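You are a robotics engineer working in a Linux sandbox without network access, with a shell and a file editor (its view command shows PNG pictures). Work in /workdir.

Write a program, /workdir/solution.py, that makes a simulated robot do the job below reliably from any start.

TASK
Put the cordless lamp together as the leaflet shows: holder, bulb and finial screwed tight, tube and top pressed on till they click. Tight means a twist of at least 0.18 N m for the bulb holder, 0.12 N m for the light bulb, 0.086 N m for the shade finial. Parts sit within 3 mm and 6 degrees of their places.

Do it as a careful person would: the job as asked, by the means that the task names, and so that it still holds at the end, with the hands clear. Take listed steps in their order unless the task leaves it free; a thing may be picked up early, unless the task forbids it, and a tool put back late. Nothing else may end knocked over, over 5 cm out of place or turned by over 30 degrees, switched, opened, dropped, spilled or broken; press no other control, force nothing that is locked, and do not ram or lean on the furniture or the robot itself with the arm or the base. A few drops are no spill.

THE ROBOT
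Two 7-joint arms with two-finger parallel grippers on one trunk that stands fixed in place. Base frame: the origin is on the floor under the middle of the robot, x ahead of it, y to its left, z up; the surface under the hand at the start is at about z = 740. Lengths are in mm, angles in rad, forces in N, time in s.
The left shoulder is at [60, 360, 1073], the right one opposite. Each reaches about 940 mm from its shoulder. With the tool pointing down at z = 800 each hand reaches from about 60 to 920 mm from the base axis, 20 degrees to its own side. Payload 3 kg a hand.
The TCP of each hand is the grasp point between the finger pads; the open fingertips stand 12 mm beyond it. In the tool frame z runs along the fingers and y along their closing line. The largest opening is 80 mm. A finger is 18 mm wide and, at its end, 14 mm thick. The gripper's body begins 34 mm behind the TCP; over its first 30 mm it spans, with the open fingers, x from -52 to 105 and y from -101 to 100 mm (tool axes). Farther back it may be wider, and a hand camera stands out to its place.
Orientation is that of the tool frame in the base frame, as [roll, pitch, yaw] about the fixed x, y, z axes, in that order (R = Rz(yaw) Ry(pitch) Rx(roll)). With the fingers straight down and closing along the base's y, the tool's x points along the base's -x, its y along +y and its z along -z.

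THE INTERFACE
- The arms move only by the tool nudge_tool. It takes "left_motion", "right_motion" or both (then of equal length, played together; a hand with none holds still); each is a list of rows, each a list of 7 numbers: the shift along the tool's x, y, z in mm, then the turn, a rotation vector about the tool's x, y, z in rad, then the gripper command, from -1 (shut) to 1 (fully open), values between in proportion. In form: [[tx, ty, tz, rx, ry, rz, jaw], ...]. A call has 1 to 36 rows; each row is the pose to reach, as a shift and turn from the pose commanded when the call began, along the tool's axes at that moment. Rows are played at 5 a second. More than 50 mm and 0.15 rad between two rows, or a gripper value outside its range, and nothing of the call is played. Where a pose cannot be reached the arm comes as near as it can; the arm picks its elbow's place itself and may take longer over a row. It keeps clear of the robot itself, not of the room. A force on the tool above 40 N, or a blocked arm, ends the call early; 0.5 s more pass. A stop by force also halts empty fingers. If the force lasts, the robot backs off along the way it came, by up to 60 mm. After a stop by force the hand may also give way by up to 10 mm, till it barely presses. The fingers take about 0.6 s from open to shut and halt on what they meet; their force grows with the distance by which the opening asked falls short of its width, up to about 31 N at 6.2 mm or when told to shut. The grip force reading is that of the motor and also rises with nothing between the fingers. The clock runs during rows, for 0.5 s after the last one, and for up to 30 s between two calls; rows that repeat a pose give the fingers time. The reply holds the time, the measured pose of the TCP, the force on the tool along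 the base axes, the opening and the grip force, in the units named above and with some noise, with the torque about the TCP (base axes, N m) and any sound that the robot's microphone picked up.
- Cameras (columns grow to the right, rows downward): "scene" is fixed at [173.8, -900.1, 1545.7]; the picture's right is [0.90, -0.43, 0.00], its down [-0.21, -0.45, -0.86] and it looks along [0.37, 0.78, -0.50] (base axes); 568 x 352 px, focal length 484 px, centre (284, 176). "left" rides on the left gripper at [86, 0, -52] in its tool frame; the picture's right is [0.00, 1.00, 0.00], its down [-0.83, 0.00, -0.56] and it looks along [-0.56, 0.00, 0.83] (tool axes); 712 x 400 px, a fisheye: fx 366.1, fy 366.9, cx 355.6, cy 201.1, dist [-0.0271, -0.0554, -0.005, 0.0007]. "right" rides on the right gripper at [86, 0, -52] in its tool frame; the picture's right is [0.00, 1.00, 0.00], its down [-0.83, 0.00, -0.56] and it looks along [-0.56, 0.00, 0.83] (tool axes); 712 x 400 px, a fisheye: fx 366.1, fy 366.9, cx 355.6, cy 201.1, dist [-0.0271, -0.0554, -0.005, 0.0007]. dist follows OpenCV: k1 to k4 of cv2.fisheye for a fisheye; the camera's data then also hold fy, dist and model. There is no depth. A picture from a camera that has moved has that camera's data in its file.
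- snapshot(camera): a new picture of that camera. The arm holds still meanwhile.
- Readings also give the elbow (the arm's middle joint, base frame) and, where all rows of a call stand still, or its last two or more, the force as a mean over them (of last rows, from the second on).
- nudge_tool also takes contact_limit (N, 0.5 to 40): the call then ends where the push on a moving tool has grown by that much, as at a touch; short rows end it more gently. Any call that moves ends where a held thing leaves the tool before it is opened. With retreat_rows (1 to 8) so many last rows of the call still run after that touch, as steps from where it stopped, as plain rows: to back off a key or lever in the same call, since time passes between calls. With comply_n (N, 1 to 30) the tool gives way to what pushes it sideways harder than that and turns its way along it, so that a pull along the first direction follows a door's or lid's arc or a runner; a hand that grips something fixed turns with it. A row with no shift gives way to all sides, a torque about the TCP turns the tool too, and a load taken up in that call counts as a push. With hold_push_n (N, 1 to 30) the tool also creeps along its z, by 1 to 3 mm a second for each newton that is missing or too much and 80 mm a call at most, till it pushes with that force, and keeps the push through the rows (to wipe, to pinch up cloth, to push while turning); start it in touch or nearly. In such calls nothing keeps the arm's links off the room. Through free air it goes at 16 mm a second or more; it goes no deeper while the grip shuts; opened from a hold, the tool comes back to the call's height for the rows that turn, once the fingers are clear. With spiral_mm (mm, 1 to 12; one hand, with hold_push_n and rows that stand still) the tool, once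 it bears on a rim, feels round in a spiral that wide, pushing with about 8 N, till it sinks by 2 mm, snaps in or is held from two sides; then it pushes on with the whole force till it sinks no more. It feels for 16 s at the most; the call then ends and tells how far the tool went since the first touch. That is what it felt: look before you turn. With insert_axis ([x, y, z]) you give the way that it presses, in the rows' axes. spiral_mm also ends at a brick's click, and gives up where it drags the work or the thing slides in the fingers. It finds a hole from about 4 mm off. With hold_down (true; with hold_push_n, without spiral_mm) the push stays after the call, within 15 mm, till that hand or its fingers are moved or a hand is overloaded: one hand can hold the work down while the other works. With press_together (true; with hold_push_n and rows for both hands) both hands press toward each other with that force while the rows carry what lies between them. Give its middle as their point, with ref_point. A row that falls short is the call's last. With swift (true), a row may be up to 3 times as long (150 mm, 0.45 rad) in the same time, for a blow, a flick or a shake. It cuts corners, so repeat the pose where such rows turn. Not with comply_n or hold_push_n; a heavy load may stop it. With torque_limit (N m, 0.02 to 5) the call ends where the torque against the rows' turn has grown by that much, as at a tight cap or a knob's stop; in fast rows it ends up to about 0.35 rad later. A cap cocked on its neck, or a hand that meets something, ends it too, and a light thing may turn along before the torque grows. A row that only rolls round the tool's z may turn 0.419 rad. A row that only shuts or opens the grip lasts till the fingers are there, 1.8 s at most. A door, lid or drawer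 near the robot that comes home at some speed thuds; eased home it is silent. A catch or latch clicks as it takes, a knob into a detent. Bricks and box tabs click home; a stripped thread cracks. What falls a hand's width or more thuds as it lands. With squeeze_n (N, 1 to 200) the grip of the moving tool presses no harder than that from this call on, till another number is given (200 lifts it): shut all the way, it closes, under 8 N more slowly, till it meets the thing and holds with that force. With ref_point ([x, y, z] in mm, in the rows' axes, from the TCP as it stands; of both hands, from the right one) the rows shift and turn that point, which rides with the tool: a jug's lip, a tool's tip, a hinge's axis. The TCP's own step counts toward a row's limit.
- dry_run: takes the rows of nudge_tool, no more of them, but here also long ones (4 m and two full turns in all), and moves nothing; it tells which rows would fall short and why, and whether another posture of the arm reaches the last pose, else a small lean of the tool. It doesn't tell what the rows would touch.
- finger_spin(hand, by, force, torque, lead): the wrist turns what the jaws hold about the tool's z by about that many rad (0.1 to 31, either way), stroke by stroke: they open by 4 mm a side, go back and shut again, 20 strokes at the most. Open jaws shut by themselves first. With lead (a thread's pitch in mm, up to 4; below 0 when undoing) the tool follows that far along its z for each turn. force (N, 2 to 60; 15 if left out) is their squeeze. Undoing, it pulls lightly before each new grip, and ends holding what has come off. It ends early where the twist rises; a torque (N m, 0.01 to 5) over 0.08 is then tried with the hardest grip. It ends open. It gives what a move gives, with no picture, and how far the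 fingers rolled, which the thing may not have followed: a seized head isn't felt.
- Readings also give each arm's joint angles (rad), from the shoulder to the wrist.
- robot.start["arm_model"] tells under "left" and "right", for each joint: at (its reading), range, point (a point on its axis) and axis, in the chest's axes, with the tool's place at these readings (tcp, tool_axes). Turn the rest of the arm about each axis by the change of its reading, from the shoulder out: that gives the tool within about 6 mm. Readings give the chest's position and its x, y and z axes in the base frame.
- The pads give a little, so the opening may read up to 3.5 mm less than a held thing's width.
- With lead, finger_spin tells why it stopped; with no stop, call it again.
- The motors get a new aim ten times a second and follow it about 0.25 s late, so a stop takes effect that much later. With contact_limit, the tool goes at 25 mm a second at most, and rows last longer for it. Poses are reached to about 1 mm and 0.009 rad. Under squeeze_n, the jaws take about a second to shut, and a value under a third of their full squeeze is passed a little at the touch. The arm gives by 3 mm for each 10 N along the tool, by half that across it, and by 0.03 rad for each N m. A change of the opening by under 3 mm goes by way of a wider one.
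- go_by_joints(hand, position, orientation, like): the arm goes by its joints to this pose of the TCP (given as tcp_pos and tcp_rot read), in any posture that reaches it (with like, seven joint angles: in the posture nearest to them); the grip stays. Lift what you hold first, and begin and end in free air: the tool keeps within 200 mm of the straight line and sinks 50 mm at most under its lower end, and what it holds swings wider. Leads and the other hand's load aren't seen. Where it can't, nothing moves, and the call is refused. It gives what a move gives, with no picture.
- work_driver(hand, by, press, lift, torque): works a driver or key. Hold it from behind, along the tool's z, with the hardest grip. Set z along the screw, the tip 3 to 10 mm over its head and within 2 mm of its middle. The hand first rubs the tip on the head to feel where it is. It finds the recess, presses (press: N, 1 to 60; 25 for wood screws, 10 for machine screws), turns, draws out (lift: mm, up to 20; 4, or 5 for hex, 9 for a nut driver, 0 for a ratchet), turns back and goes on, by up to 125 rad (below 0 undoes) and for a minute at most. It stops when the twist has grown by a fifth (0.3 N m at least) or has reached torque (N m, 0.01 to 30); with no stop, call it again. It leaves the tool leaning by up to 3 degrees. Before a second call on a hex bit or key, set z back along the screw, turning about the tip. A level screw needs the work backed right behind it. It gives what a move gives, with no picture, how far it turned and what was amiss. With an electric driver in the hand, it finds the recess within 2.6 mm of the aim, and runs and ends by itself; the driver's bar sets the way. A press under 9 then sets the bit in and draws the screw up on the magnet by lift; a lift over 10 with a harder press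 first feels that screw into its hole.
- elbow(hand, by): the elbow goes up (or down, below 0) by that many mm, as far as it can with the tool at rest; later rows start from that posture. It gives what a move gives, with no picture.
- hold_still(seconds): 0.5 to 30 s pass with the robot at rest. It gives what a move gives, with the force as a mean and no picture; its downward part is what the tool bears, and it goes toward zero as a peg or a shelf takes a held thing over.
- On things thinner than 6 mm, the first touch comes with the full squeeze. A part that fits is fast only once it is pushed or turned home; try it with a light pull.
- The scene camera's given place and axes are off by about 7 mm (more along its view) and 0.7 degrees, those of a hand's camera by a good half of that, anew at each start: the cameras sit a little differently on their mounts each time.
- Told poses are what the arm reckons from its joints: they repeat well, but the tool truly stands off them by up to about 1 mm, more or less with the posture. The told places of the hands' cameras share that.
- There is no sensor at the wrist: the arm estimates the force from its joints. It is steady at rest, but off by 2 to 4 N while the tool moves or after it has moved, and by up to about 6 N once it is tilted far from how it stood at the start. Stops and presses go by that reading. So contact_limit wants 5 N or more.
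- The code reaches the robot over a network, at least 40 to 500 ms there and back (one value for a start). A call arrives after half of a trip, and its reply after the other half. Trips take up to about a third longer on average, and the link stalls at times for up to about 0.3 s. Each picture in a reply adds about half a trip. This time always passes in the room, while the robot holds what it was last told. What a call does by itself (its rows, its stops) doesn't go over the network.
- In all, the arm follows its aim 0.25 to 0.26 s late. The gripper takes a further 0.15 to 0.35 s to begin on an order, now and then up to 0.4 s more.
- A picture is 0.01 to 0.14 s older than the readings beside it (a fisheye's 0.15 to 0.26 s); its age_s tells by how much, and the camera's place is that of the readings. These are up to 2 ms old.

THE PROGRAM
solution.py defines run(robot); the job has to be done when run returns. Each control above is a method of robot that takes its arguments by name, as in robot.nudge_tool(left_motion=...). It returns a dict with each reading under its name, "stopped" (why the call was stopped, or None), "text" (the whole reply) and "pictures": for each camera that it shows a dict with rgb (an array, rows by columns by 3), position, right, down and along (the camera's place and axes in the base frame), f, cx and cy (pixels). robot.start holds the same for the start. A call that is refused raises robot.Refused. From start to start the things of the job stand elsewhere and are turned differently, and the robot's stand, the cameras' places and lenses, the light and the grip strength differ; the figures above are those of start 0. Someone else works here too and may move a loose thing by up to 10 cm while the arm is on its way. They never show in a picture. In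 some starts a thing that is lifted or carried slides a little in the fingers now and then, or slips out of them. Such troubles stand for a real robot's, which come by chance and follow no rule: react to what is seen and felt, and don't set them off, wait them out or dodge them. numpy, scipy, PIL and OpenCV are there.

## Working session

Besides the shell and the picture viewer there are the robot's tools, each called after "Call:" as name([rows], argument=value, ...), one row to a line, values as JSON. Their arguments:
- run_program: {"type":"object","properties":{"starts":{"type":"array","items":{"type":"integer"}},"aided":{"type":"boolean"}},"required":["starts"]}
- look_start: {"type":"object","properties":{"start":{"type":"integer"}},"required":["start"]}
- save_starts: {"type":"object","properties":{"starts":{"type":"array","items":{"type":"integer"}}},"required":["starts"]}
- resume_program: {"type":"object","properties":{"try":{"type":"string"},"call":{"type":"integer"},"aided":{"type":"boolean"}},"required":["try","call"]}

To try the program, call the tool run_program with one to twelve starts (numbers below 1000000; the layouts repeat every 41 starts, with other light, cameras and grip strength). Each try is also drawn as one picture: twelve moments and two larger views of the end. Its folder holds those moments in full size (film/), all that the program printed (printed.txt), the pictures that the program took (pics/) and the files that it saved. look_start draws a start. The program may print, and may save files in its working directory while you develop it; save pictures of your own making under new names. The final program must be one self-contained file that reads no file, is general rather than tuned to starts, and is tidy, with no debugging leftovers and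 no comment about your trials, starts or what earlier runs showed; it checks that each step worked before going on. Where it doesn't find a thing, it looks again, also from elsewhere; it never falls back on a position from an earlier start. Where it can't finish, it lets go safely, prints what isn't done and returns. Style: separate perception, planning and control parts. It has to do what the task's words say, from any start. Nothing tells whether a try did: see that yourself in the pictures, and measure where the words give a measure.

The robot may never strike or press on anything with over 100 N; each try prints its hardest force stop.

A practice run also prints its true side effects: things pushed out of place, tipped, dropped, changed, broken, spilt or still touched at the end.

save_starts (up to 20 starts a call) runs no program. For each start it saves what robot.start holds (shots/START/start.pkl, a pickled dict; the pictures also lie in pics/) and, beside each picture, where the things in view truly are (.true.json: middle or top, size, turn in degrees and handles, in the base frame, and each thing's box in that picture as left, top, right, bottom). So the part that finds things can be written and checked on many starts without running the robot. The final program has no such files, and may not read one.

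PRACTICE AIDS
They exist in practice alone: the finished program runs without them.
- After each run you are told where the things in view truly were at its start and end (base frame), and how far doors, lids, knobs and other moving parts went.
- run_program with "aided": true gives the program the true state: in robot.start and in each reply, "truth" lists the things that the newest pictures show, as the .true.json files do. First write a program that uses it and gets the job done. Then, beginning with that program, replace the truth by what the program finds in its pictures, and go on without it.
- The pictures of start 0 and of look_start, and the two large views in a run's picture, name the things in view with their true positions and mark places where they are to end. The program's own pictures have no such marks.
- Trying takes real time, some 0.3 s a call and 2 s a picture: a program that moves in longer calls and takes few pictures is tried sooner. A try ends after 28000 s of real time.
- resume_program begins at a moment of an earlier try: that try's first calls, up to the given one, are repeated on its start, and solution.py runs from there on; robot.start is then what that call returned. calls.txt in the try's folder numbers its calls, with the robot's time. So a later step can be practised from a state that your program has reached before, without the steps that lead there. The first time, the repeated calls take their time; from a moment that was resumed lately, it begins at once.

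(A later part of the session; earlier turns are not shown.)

```bash
cd /workdir && ls && wc -l src/* && cat src/a_parts.py
```

```text
dev
pics
runs
shots
solution.py
src
src_015
src_020
start0
view
  158 src/a_parts.py
  273 src/b_percep.py
  262 src/c_find.py
  462 src/d_plan.py
  582 src/e_control.py
 1737 total
"""Puts the cordless lamp together with two arms and their hand cameras.

Lengths are in mm, angles in rad, places in the robot's base frame. The file has four parts:
the catalogue of the lamp's parts, perception, planning and control.
"""
import contextlib
import functools
import itertools
from dataclasses import dataclass, field, replace

import cv2
import numpy as np
from scipy import ndimage, optimize
from scipy.spatial.transform import Rotation

TABLE = 740.0
UP = np.array([0.0, 0.0, 1.0])
SIDES = ("left", "right")


def unit(v):
    return v / (np.linalg.norm(v, axis=-1, keepdims=True) + 1e-12)


def turned(vector):
    return Rotation.from_rotvec(vector).as_matrix()


def frame_about(axis):
    """Three orthonormal rows, the last of which is the axis."""
    first = unit(np.cross([0.0, 1.0, 0.0] if abs(axis[1]) < 0.9 else [1.0, 0.0, 0.0], axis))
    return np.array([first, np.cross(axis, first), axis])


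def wrapped(angle):
    return (angle + np.pi) % (2 * np.pi) - np.pi


def ramp(value, zero_at, one_at):
    return np.clip((value - zero_at) / (one_at - zero_at), 0.0, 1.0)


# ======================================================================================
# The lamp's parts
# ======================================================================================

@dataclass(eq=False)
class Part:
    """A body of revolution. Its own heights count from its underside, along its axis."""
    name: str
    colour: str
    solids: list            # convex pieces from the bottom up, each a list of (radius, height)
    rims: list = ()         # circles inside the outline: (radius, height, +1 on top or -1 underneath)
    mark: tuple = None      # the patch by which it is spotted: colour, height, radius
    leans: tuple = (90,)    # the angles in degrees at which it can lie after a fall
    grip: float = 0.0       # the height at which it is gripped
    width: float = 0.0      # what the gripper reads when it holds it there
    fixing: str = "loose"   # loose, screw or click
    brink: float = 0.0      # heights of its underside over the table: where it bears if it misses its hole,
    lands: float = 0.0      # how far it is lowered,
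    seat: float = 0.0       # and where it sits in the finished lamp
    pitch: float = 0.0      # of its thread
    tight: float = 0.0      # the twist in N m that counts as tight

    def __post_init__(self):
        self.solids = [np.array(solid, float) for solid in self.solids]
        self.profile = np.vstack(self.solids)
        self.radius, self.height = self.profile.max(axis=0)
        levels = np.arange(0.25, self.height, 0.5)
        radii = np.max([np.interp(levels, solid[:, 1], solid[:, 0], 0, 0) for solid in self.solids], axis=0)
        self.middle = float(np.average(levels, weights=radii ** 2))
        tops = {levels[radii > radius - 5].max() + 0.5: radius for radius in np.arange(self.radius, 0, -5)[::-1]}
        self.terraces = [(radius, top) for top, radius in tops.items()]       # cylinders that together hold it
        self.flat = self.height < self.radius
        self.mark = self.mark or (self.colour, self.middle, self.radius)

    def extent(self, height, angle):
        """How far it reaches from a point of its axis, in a direction at that angle to the axis."""
        radii, heights = self.profile.T
        return float(np.max(radii * abs(np.sin(angle)) + (heights - height) * np.cos(angle)))

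    def rest_height(self, lean):
        """The height of its middle over the table when its axis leans by that much."""
        return self.extent(self.middle, np.pi - lean)


FOOT = Part("lamp foot", "brass", [[(61, 0), (61, 9), (55, 13), (40, 18), (20, 22)], [(4.8, 22), (4.4, 152)]],
            leans=(), grip=126, width=9)
SEAT = Part("seat disc", "brass", [[(26.9, 0), (26.9, 8.4), (24, 10.5), (12, 13)]], [(6.1, 13, 1), (6.1, 0, -1)],
            leans=(90, 180), grip=14, width=52, brink=152.5, lands=108, seat=22)
VASE = Part("pear vase", "teal", [[(19, 0), (25, 7), (27.2, 17), (24.6, 30), (19, 45), (13.6, 57)]],
            [(5.4, 57, 1), (5.4, 0, -1)], leans=(46, 108, 180), grip=25, width=55.5, brink=152.5, lands=98, seat=35)
RING = Part("spacer ring", "brass", [[(16.4, 0), (16.4, 10), (15.5, 11)]], [(6.1, 11, 1), (6.1, 0, -1)],
            grip=14, width=32.4, brink=152.5, lands=108, seat=93)
BEAD = Part("round bead", "blue", [[(11, 0), (16, 5), (19, 11), (19.8, 17), (19, 23), (16, 29), (11, 34)]],
            [(5.3, 33, 1), (5.3, 1, -1)], leans=(48, 67, 90), grip=17, width=40, brink=152.5, lands=106, seat=104)
DISH = Part("gallery dish", "brass", [[(28.6, 0), (28.9, 13.3)]], [(5.8, 3.6, 1), (5.8, 0, -1)],
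            leans=(90, 180), grip=14, width=58, brink=152.5, lands=138, seat=138)
HOLDER = Part("bulb holder", "black", [[(13.5, 0), (13.5, 31)]], [(7, 31, 1), (5, 0, -1)], leans=(90, 180),
              grip=26, width=27, fixing="screw", brink=152.5, lands=146, seat=142, pitch=1.3, tight=0.18)
BULB = Part("light bulb", "white",
            [[(6.2, 0), (6.2, 12)], [(9.7, 12), (14.7, 22), (17.3, 33), (17.3, 43), (14.4, 52), (9, 58), (1, 61)]],
            mark=("bright", 54, 13), leans=(76, 92),
            grip=42, width=33, fixing="screw", brink=174, lands=168, seat=161.3, pitch=2.8, tight=0.12)
TUBE = Part("opal tube", "white", [[(25, 0), (25, 89.5)]], [(21.2, 89.5, 1), (21.2, 0, -1)], mark=("dark", 89.5, 18),
            grip=75, width=49.2, fixing="click", brink=151.5, lands=143, seat=142)
TOP = Part("studded top", "brass",
           [[(20.7, 0), (20.7, 6.5)], [(25.6, 6.5), (25.6, 13.3), (23.5, 16.5)], [(2.7, 16.5), (2.7, 43.5)]],
           leans=(128, 180), grip=15, width=50.6, fixing="click", brink=232, lands=226, seat=225)
SHADE = Part("lamp shade", "beige", [[(85, 0), (65.8, 99.5)], [(11.1, 90), (11.1, 107.7)]],
             [(62.8, 99.5, 1), (3.8, 107.7, 1)], mark=("brass", 106, 13), leans=(),
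             grip=110, width=21, brink=179, lands=152, seat=152)
FINIAL = Part("shade finial", "brass", [[(11.4, 0), (11.5, 13), (8.8, 20), (4.5, 25), (1, 27.6)]], [(3, 0, -1)],
              grip=18, width=23, fixing="screw", brink=269, lands=266, seat=260, pitch=1.0, tight=0.086)
ORDER = (SEAT, VASE, RING, BEAD, DISH, HOLDER, BULB, TUBE, TOP, SHADE, FINIAL)


@functools.cache
def lamp_with(count):
    """The shape of the lamp once so many parts are on its foot."""
    base, rod = FOOT.solids
    solids = [base] + [solid + [0, part.seat] for part in ORDER[:count] for solid in part.solids]
    if HOLDER not in ORDER[:count]:
        solids.append(np.maximum(rod, [0, solids[-1][-1, 1]]))
    return Part("lamp", "brass", solids, mark=FOOT.mark)


@dataclass
class Pose:
    """Where a part is: the middle of its underside, and its axis."""
    base: np.ndarray
    axis: np.ndarray = field(default_factory=UP.copy)

    def at(self, height):
        return self.base + height * self.axis

    @property
    def lean(self):
        return float(np.arccos(np.clip(self.axis[2], -1.0, 1.0)))

    @property
    def lies(self):
        """Whether it is on its side: neither upright nor upside down."""
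        return 0 < self.lean < 3

    @property
    def heading(self):
        return float(np.arctan2(self.axis[1], self.axis[0]))


def standing(xy, height=0.0):
    return Pose(np.array([xy[0], xy[1], TABLE + height]))


def resting(part, xy, heading, lean):
    """The pose of a part that rests on the table with its middle over xy."""
    axis = np.array([np.sin(lean) * np.cos(heading), np.sin(lean) * np.sin(heading), np.cos(lean)])
    return Pose(np.array([xy[0], xy[1], TABLE + part.rest_height(lean)]) - part.middle * axis, axis)
```

```bash
cd /workdir && cat src/d_plan.py
```

```text
# ======================================================================================
# Planning
# ======================================================================================

DOWN = np.diag([-1.0, 1.0, -1.0])
FINGERTIP = 12.0                    # how far the fingers stand beyond the TCP
PALM = 34.0                         # how far the gripper's body begins behind it
LONGEST_STRETCH = 714.0             # from shoulder to wrist
UPPER_ARM, LOWER_ARM = 326.6, 392.8
LAST_JOINT = (-3.65, 2.08)
FOREARM = np.array([(length, share * aside) for length, aside in ((0, 72), (45, 68), (90, 56), (135, 36))
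                    for share in (-1, -0.5, 0, 0.5, 1)] + [(length, 0) for length in (180, 225, 270, 320)])
HOMES = {"left": np.array([400.0, 330.0, TABLE + 320]), "right": np.array([360.0, -480.0, TABLE + 320])}


def swing(yaw, tilt):
    """A tilt about the fingers' closing line, then a yaw about the vertical."""
    (cy, ct), (sy, st) = np.cos([yaw, tilt]), np.sin([yaw, tilt])
    return np.array([[cy * ct, -sy, cy * st], [sy * ct, cy, sy * st], [-st, 0.0, ct]])


@dataclass
class Stance:
    """A pose of a hand whose closing line is level. The yaw is not wrapped: it tells how the wrist is wound."""
    point: np.ndarray
    yaw: float = 0.0
    tilt: float = 0.0

    @property
    def axes(self):
        return swing(self.yaw, self.tilt) @ DOWN

    def raised(self, by):
        return Stance(self.point + by * UP, self.yaw, self.tilt)

    def at_height(self, z):
        return self.raised(z - self.point[2])

    def is_like(self, other):
        return np.linalg.norm(self.point - other.point) < 15 and abs(self.yaw - other.yaw) < 0.4 and abs(self.tilt - other.tilt) < 0.2

    def toward(self, other, share):
        return Stance(*(a + share * (b - a) for a, b in zip(vars(self).values(), vars(other).values())))


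def divided(stances, stride, turn):
    """The way on from the first stance through the others, in steps that shift and turn no farther than this."""
    steps = []
    for start, end in itertools.pairwise(stances):
        count = max(np.linalg.norm(end.point - start.point) / stride,
                    np.hypot(end.yaw - start.yaw, end.tilt - start.tilt) / turn)
        steps += [start.toward(end, share) for share in np.linspace(0, 1, int(count) + 2)[1:]]
    return steps


@functools.cache
def hand_balls(opening):
    """Balls (x, y, z, radius) in the tool's axes that fill the hand, the two fingertips first."""
    balls = [(0, side * (opening / 2 + y), z, r) for y, z, r in ((7, 3, 9), (9, -12, 11), (17, -26, 12)) for side in (-1, 1)]
    balls += [(x, y, -PALM - 5, 5) for x in (-47, -20, 7, 32) for y in np.linspace(-96, 96, 9)]
    balls += [(x, y, -PALM - 5, 5) for x in (55, 78, 100) for y in (-25, 0, 25)]
    balls += [(-5, y, -75, 38) for y in (-63, -21, 21, 63)] + [(80, 0, -68, 30), (58, 0, -120, 34)]
    balls += [(0, 0, z, 54) for z in range(-115, -240, -30)]
    return np.array(balls, float)


class Limb:
    """The geometry of one arm."""

    def __init__(self, side, shoulder):
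        self.side, self.shoulder = side, shoulder
        self.winding = 1.0 if side == "left" else -1.0
        self.home = Stance(HOMES[side])
        x, y, _ = HOMES["right" if side == "left" else "left"]
        self.other_hand = np.array([x - 40, y, 150.0, np.inf])      # a post round it where it is parked

    def bearing(self, point):
        return float(np.arctan2(point[1] - self.shoulder[1], point[0] - self.shoulder[0]))

    def wrist(self, stance):
        along = stance.axes[:, 2]
        flange = stance.point - 207 * along
        back = self.shoulder - flange
        return flange + 88 * unit(back - (back @ along) * along)

    def stretch(self, stance):
        return float(np.linalg.norm(self.wrist(stance) - self.shoulder))

    def forearm(self, stance):
        """The way from the wrist to the raised elbow, and the way at right angles to it under the arm."""
        back = self.shoulder - self.wrist(stance)
        span = np.linalg.norm(back)
        rise = np.arccos(min(1.0, (span ** 2 + LOWER_ARM ** 2 - UPPER_ARM ** 2) / (2 * span * LOWER_ARM)))
        back, over = back / span, unit(UP - back[2] * back / span ** 2)
        return np.cos(rise) * back + np.sin(rise) * over, np.sin(rise) * back - np.cos(rise) * over

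    def bend(self, stance):
        """How far the wrist is bent down; it cannot be bent far the other way."""
        to_elbow, under = self.forearm(stance)
        return float(np.arctan2(stance.axes[:, 2] @ under, -stance.axes[:, 2] @ to_elbow)) - 0.21

    def folded(self, stance):
        """Whether the upper arm leans back; on a straight way to such a stance the elbow swings out sideways."""
        return np.linalg.norm((stance.point - self.shoulder)[:2]) < 520

    def posture(self, stance):
        """Roughly the joint angles for a stance with the elbow on top."""
        bearing = self.bearing(stance.point)
        return [-self.winding * bearing, 0.0, 0.0, 2.1, 0.0, 1.0, self.winding * float(stance.yaw - bearing)]

    def drawn_in(self, stance):
        """The stance, brought nearer to the shoulder as far as it is out of reach."""
        inward = unit((self.shoulder - stance.point) * [1, 1, 0])
        while self.stretch(stance) > LONGEST_STRETCH:
            stance = Stance(stance.point + 2 * inward, stance.yaw, stance.tilt)
        return stance

    def yaws(self, point, first=None, step=np.pi / 12):
        """The yaws that the wrist allows at a point, in steps from the first."""
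        bearing = self.bearing(point)
        yaws = (bearing if first is None else first) + step * np.arange(-20, 21)
        wound = self.winding * (yaws - bearing)
        return yaws[(wound > LAST_JOINT[0] + 0.4) & (wound < LAST_JOINT[1] - 0.4)]

    def balls(self, stance, opening):
        """Balls in the base frame that fill the hand, the wrist and the forearm."""
        hand = hand_balls(opening)
        wrist, forearm = self.wrist(stance), self.forearm(stance)[0]
        across = unit(np.cross(forearm, stance.axes[:, 2]))
        centres = np.vstack([stance.point + hand[:, :3] @ stance.axes.T, wrist + FOREARM @ [forearm, across]])
        return np.column_stack([centres, np.r_[hand[:, 3], np.full(len(FOREARM), 56.0)]])

    def cost(self, stance, opening, posts):
        """How awkward a stance is and how near it comes to things; infinite where it cannot be taken."""
        stretch = self.stretch(stance)
        if stretch > LONGEST_STRETCH:
            return np.inf
        bend, balls, posts = self.bend(stance), self.balls(stance, opening), np.vstack([posts, self.other_hand])
        if bend < -0.35 or np.min(balls[2:, 2] - balls[2:, 3]) < TABLE + 2:
            return np.inf
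        aside = np.hypot(balls[:, :1] - posts[:, 0], balls[:, 1:2] - posts[:, 1]) - posts[:, 2]
        above = balls[:, 2:3] - posts[:, 3]
        gaps = np.hypot(np.maximum(aside, 0), np.maximum(above, 0)) + np.minimum(np.maximum(aside, above), 0)
        gaps = gaps.min(axis=1, initial=np.inf) - balls[:, 3]
        if gaps.min() < 0:
            return np.inf
        crowding = np.sum((np.maximum(14 - gaps, 0) / 7) ** 2) + 0.5 * ramp(gaps.min(), 35, 10)
        posture = 0.2 * (stance.yaw - self.bearing(stance.point)) ** 2 + 4 * stance.tilt ** 2 + 1.5 * abs(stance.tilt)
        return crowding + posture + 1.5 * ramp(stretch, 670, LONGEST_STRETCH) ** 2 + 4 * ramp(bend, 0.35, -0.35) ** 2


@dataclass
class Hold:
    """A part in a hand: its underside in the tool's axes, and the hand's tilt at which it is upright."""
    part: Part
    base: np.ndarray
    slant: float
    opening: float              # of the fingers before and after
    kept_tilt: float = None     # a lying part that is gripped askew can only be carried as it lay

    @property
    def axis(self):
        return DOWN @ swing(0.0, -self.slant) @ UP

    def stance(self, xy, height, yaw, tilt=None):
        """The hand's stance with the part's middle over xy and its lowest point at a height over the table."""
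        stance = Stance(np.zeros(3), yaw, self.slant if tilt is None else tilt)
        middle = [*xy, TABLE + height + self.part.rest_height(stance.tilt - self.slant)]
        stance.point = middle - stance.axes @ (self.base + self.part.middle * self.axis)
        return stance

    def shortfall(self, tilt):
        """How far over the table the part still is when the hand is as low as it can go."""
        balls, stance = hand_balls(self.opening)[2:], self.stance((0, 0), 0.0, 0.0, tilt)
        depth = max(np.max(balls[:, 3] - balls[:, :3] @ stance.axes[2]) + 2.1, fingertip_depth(tilt))
        return max(0.0, TABLE + depth - stance.point[2])

    def on_table(self, xy, yaw, tilt):
        return self.stance(xy, self.shortfall(tilt), yaw, tilt)

    def releases(self):
        """The tilts at which the part can be let go on the table, the most upright first.

        A disc can only be turned over if it is let go a little above the table.
        """
        tilts = np.linspace(self.slant, 0.0, int(abs(self.slant) / 0.06) + 1)
        tilts = tilts[abs(tilts) < 1.55] if self.kept_tilt is None else [self.kept_tilt]
        leeway = 30.0 if self.part.flat and abs(self.slant) > 2 else 0.0
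        return [float(tilt) for tilt in tilts if self.shortfall(tilt) <= leeway]

    def toppling(self, tilt):
        """The cost of letting go at a tilt at which the part is not upright; if it cannot stand, it had best lie."""
        part, lean = self.part, abs(tilt - self.slant)
        topples = np.arctan2(part.profile[0, 0], part.middle)
        lying = [45 + 15 * abs(lean - rest) for rest in np.radians(part.leans) if rest < 3 and not part.flat]
        return min([60 * ramp(lean, 0.7 * topples - 0.07, topples) ** 2 + 20 * lean, *lying])


def fingertip_depth(tilt):
    return FINGERTIP * np.cos(tilt) + 9 * abs(np.sin(tilt))


def grasp_of(part, pose, yaw, tilt):
    """The stance in which a hand takes a part, with palm and fingertips clear, and the hold that comes of it."""
    grip, width, kept_tilt = part.grip, part.width, None
    turn = wrapped(2 * (yaw - pose.heading)) / 2
    if pose.lies and abs(turn) > 0.2:
        grip, kept_tilt = part.middle, tilt
        width = max(width, min(width / np.cos(turn) + 18 * abs(np.tan(turn)), np.hypot(width, part.height)))
        pose = resting(part, pose.at(grip)[:2], pose.heading + turn, pose.lean)
    slant = tilt if pose.lean == 0 else wrapped(tilt - np.copysign(pose.lean, np.cos(yaw - pose.heading)))
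    stance = Stance(pose.at(grip), yaw, tilt)
    stance.point -= max(part.extent(grip, slant) - PALM + 2.5, 4.0 * pose.lies) * stance.axes[:, 2]
    lowest = TABLE + (grip - FINGERTIP if pose.lean == 0 else 2.0)
    stance.point[2] = max(stance.point[2], lowest + fingertip_depth(tilt))
    opening = min(80.0, round(width) + 24.0) if width < 74 else 0.0
    return stance, Hold(part, stance.axes.T @ (pose.base - stance.point), slant, opening, kept_tilt)


def upright_hold(part):
    return grasp_of(part, standing((0, 0)), 0.0, 0.0)[1]


def posts_of(part, pose):
    if pose.lean == 0:
        return [(*pose.base[:2], radius, pose.base[2] + top) for radius, top in part.terraces]
    middle = pose.at(part.middle)
    return [(*middle[:2], max(part.radius, 0.6 * part.height), middle[2] + part.extent(part.middle, pose.lean))]


@dataclass
class Scene:
    """What is believed to be on the table."""
    lamp: np.ndarray = None
    count: int = 0                                  # of the parts that are on the lamp
    loose: dict = field(default_factory=dict)       # the poses of the others
    clutter: np.ndarray = field(default_factory=lambda: np.zeros((0, 4)))
    unseen: set = field(default_factory=set)        # the parts that were not known when the clutter was mapped
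    misses: list = field(default_factory=list)      # the stances in which a grasp has failed

    def things(self, without=()):
        """The known things with their poses; FOOT stands for the lamp."""
        lamp = [] if FOOT in without else [(lamp_with(self.count), standing(self.lamp))]
        return lamp + [(part, pose) for part, pose in self.loose.items() if part not in without]

    def posts(self, near, without=(), within=300.0):
        posts = np.vstack([self.clutter, *(posts_of(*thing) for thing in self.things(without))])
        return posts[np.linalg.norm(posts[:, :2] - near[:2], axis=1) - posts[:, 2] < within]

    def has_room(self, part, xy):
        """Whether a part could be there: not where another is, nor in something taller than itself."""
        tall = self.clutter[self.clutter[:, 3] > TABLE + max(part.height, 2 * part.radius) + 30]
        others = [(other, pose.at(other.middle)[:2]) for other, pose in self.things(without=(part,))]
        return (np.linalg.norm(tall[:, :2] - xy, axis=1).min(initial=np.inf) > 14
                and not any(overlap(Find(part, standing(xy)), *other) for other in others))

    def place(self, part, pose):
        """Notes where a part is; what was taken for clutter there is that part."""
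        self.loose[part] = pose
        apart = np.linalg.norm(self.clutter[:, :2] - pose.at(part.middle)[:2], axis=1)
        self.clutter = self.clutter[apart > max(part.radius, 0.6 * part.height) + 20] if part in self.unseen else self.clutter
        self.unseen.discard(part)

    def note_which_end(self, part, axis):
        """On its side the holder looks much the same either way round: its top is where it was when let go."""
        pose = self.loose.get(part)
        if part is HOLDER and pose and pose.lies and pose.axis @ axis < 0:
            self.loose[part] = Pose(pose.at(part.height), -pose.axis)

    def skyline(self):
        if self.lamp is None:
            return TABLE + FOOT.height
        return max(post[3] for thing in self.things() for post in posts_of(*thing))

    def later(self, count):
        """The scene as it will be when so many parts are on the lamp."""
        return replace(self, count=count, loose={part: self.loose[part] for part in ORDER[count:] if part in self.loose})

    def without(self, part):
        return replace(self, loose={other: pose for other, pose in self.loose.items() if other is not part})

    def pose_of(self, part):
        return standing(self.lamp) if part is FOOT else self.loose[part]


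@dataclass
class Plan:
    """Take a part, and bring it over the lamp or to a free spot on the table."""
    cost: float
    limb: Limb
    grasp: Stance
    hold: Hold
    spot: np.ndarray        # None for the lamp
    yaw: float
    tilt: float


class Planner:
    UPRIGHT_TILTS = np.radians([0, -8, 8, -16, 16, -23, 23, -30, 30, -37, 37, -44, 44])
    ANY_TILTS = np.radians(np.arange(-44, 61, 4))
    SPOTS = np.array(list(itertools.product(np.arange(420.0, 761, 20), np.arange(-360.0, 361, 20))))
    DETOUR = 3.0        # the cost of setting a part down on the way

    def __init__(self, limbs):
        self.limbs = limbs

    def grasps(self, scene, part):
        """For each arm, tilt and way round, the best grasp: (cost, limb, stance, hold)."""
        pose = scene.pose_of(part)
        posts = scene.posts(pose.base, without=(part,))
        found = {}
        for limb in self.limbs:
            yaws = limb.yaws(pose.base, pose.heading if pose.lies else None)
            for yaw, tilt in itertools.product(yaws, self.UPRIGHT_TILTS if pose.lean == 0 else self.ANY_TILTS):
                stance, hold = grasp_of(part, pose, yaw, tilt)
                cost = limb.cost(stance, hold.opening, posts) if hold.opening else np.inf
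                cost += self.DETOUR * (sum(map(stance.is_like, scene.misses)) + 2 * (hold.kept_tilt is not None))
                key = limb, tilt, round(hold.slant, 2), hold.kept_tilt
                if cost < found.get(key, [np.inf])[0]:
                    found[key] = cost, limb, stance, hold
        return sorted(found.values(), key=lambda grasp: grasp[0] + (self.righting(grasp[3]) if pose.lean else 0.0))

    @staticmethod
    def righting(hold):
        """The least that it will cost to set a fallen part down from this hold."""
        return min((hold.toppling(tilt) + 3 * tilt ** 2 for tilt in hold.releases()), default=np.inf)

    def mounting(self, scene, limb, hold):
        """The best yaw in which an arm puts a held part on the lamp: (cost, yaw)."""
        part, options = hold.part, [(np.inf, 0.0)]
        if abs(hold.slant) <= (0.01 if part.fixing != "loose" else 0.45):
            posts = scene.posts(scene.lamp, without=(part, FOOT))
            for yaw in limb.yaws(scene.lamp):
                above = hold.stance(scene.lamp, lamp_with(scene.count).height + 5, yaw)
                if limb.stretch(above) < LONGEST_STRETCH:
                    options.append((limb.cost(hold.stance(scene.lamp, part.lands, yaw), hold.opening, posts), yaw))
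        return min(options)

    def mounting_plans(self, scene, part):
        if scene.pose_of(part).lean > 0:
            return []
        plans = []
        for cost, limb, stance, hold in self.grasps(scene, part):
            more, yaw = self.mounting(scene, limb, hold)
            plans.append(Plan(cost + more, limb, stance, hold, None, yaw, hold.slant))
        return sorted((plan for plan in plans if plan.cost < np.inf), key=lambda plan: plan.cost)

    def free_spot(self, scene, part, limb, failed=()):
        """A new and roomy place in easy reach of this arm, and of one that reaches the lamp well."""
        lamp_limb = min(self.limbs, key=lambda other: np.linalg.norm(scene.lamp - other.shoulder[:2]))
        if np.linalg.norm(scene.lamp - limb.shoulder[:2]) < 745:
            lamp_limb = limb
        pose = scene.pose_of(part)
        posts = np.vstack([scene.posts(scene.lamp, without=(part,), within=np.inf), limb.other_hand, lamp_limb.other_hand])
        room = (np.linalg.norm(self.SPOTS[:, None] - posts[:, :2], axis=2) - posts[:, 2]).min(axis=1)
        far = np.max([np.linalg.norm(self.SPOTS - arm.shoulder[:2], axis=1) for arm in (limb, lamp_limb)], axis=0)
        from_lamp, from_part = (np.linalg.norm(self.SPOTS - xy, axis=1) for xy in (scene.lamp, pose.base[:2]))
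        cost = (8 * ramp(room - part.radius, 110, 0) ** 2 + 10 * ramp(far, 680, 800) ** 2 + 10 * ramp(from_lamp, 260, 100) ** 2
                + ramp(self.SPOTS[:, 0], 500, 400) ** 2 + from_part / 600)
        cost[room < part.radius + 15] = np.inf
        for spot in failed:
            cost[np.linalg.norm(self.SPOTS - spot, axis=1) < 80] = np.inf
        best = np.inf, self.SPOTS[np.argmin(cost)]
        for index in np.argsort(cost)[:40]:
            if cost[index] < best[0]:
                spot = self.SPOTS[index]
                near, hold = scene.posts(spot, without=(part,)), upright_hold(part)
                retaking = min(lamp_limb.cost(hold.stance(spot, 0.0, yaw), hold.opening, near)
                               for yaw in lamp_limb.yaws(spot, step=np.pi / 6))
                best = min(best, (cost[index] + retaking, spot), key=lambda option: option[0])
        return best[1]

    def setting_down(self, scene, limb, hold, spot):
        """The ways to set a held part down, as nearly upright as can be: (cost, yaw, tilt), the best first."""
        posts, options = scene.posts(spot, without=(hold.part,)), []
        for tilt in hold.releases():
            if hold.toppling(tilt) < min(options, default=[np.inf])[0]:
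                for yaw in limb.yaws(spot, step=np.pi / 6):
                    cost = limb.cost(hold.on_table(spot, yaw, tilt), hold.opening, posts)
                    options.append((cost + hold.toppling(tilt), yaw, tilt))
        return sorted(option for option in options if option[0] < np.inf)

    def shifting_plans(self, scene, part, spot=None):
        """Plans that set a part down upright on a free spot."""
        spots = {limb: self.free_spot(scene, part, limb) if spot is None else spot for limb in self.limbs}
        plans = [Plan(cost + more + self.DETOUR, limb, stance, hold, spots[limb], yaw, tilt)
                 for cost, limb, stance, hold in self.grasps(scene, part)[:10]
                 for more, yaw, tilt in self.setting_down(scene, limb, hold, spots[limb])[:4]]
        return sorted(plans, key=lambda plan: plan.cost)

    def crowding(self, scene, part):
        """The cost of the best grasp of a part."""
        return min((grasp[0] for grasp in self.grasps(scene, part)), default=np.inf)

    def effort(self, scene, part):
        """The cost of getting hold of a part, and the neighbour that is best shifted for that, if any."""
        best = self.crowding(scene, part), None
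        if best[0] > 2 * self.DETOUR:
            for other, pose in scene.loose.items():
                if other is not part and np.linalg.norm(pose.base - scene.loose[part].base) < 260 + other.radius:
                    cost = self.crowding(scene.without(other), part) + self.DETOUR
                    if cost < best[0]:
                        best = min(best, (cost + self.crowding(scene, other), other), key=lambda option: option[0])
        return best

    def in_the_way(self, scene, part):
        """A part that is better shifted first: it crowds this one, or the growing lamp would crowd it."""
        for other, pose in scene.loose.items():
            if other is not part and np.linalg.norm(pose.base[:2] - scene.lamp) < 300:
                in_its_turn = self.effort(scene.later(ORDER.index(other)), other)[0]
                if in_its_turn > 2 * self.DETOUR:
                    now, neighbour = self.effort(scene, other)
                    if now + self.DETOUR < in_its_turn and now + 0.5 < self.effort(scene.later(scene.count + 1), other)[0]:
                        return neighbour or other
        return self.effort(scene, part)[1]

    def plans(self, scene, part):
        """The ways to bring a part onto the lamp or a step nearer to it, the best first."""
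        later = min(self.DETOUR, *(self.mounting(scene, limb, upright_hold(part))[0] for limb in self.limbs))
        shifts = [replace(plan, cost=plan.cost + later) for plan in self.shifting_plans(scene, part)]
        return sorted(self.mounting_plans(scene, part) + shifts, key=lambda plan: plan.cost)

    def foot_place(self, scene):
        """Where the foot must go so that an arm can screw on its highest part, or None if it may stay."""
        def stretch(xy):
            return min(limb.stretch(Stance(np.array([*xy, TABLE + FINIAL.brink + FINIAL.grip + 5]))) for limb in self.limbs)

        if stretch(scene.lamp) < LONGEST_STRETCH - 12:
            return None
        posts = scene.posts(scene.lamp, without=(FOOT,))

        def cost(xy):
            room = np.min(np.linalg.norm(posts[:, :2] - xy, axis=1) - posts[:, 2], initial=200.0) - FOOT.radius
            return ramp(stretch(xy), LONGEST_STRETCH - 30, LONGEST_STRETCH) ** 2 + 0.7 * ramp(room, 40, 0) ** 2

        return min((scene.lamp + step * way[:2] for way in CIRCLE for step in (25, 40)), key=cost)

    def views_round(self, scene, limb, xy, count):
        """Stances from which an arm's camera sees a place closely, from sides as far apart as is safe."""
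        posts, bearing = scene.posts(xy), limb.bearing(xy)

        def view(turn):
            yaw = bearing + turn
            return limb.drawn_in(Stance(np.array([xy[0] - 64 * np.cos(yaw), xy[1] - 64 * np.sin(yaw), scene.skyline() + 45]), yaw))

        return [view(min((wish, wish / 2, 0.0), key=lambda turn: limb.cost(view(turn), 80.0, posts) + 3 * abs(turn - wish)))
                for wish in np.linspace(-0.9, 0.9, count)]

    def way(self, scene, limb, start, goal, hold=None):
        """Stances that lead from start to goal: straight up, across over everything, and straight down."""
        def hangs(stance):
            balls = limb.balls(stance, 80.0)
            lowest = np.min(balls[:, 2] - balls[:, 3])
            if hold:
                middle = stance.point + stance.axes @ (hold.base + hold.part.middle * hold.axis)
                lowest = min(lowest, middle[2] - hold.part.rest_height(stance.tilt - hold.slant))
            return stance.point[2] - lowest

        height = scene.skyline() + 25 + max(hangs(start.toward(goal, share)) for share in (0.0, 0.5, 1.0))
        return [limb.drawn_in(end.at_height(max(height, end.point[2]))) for end in (start, goal)] + [goal]
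```

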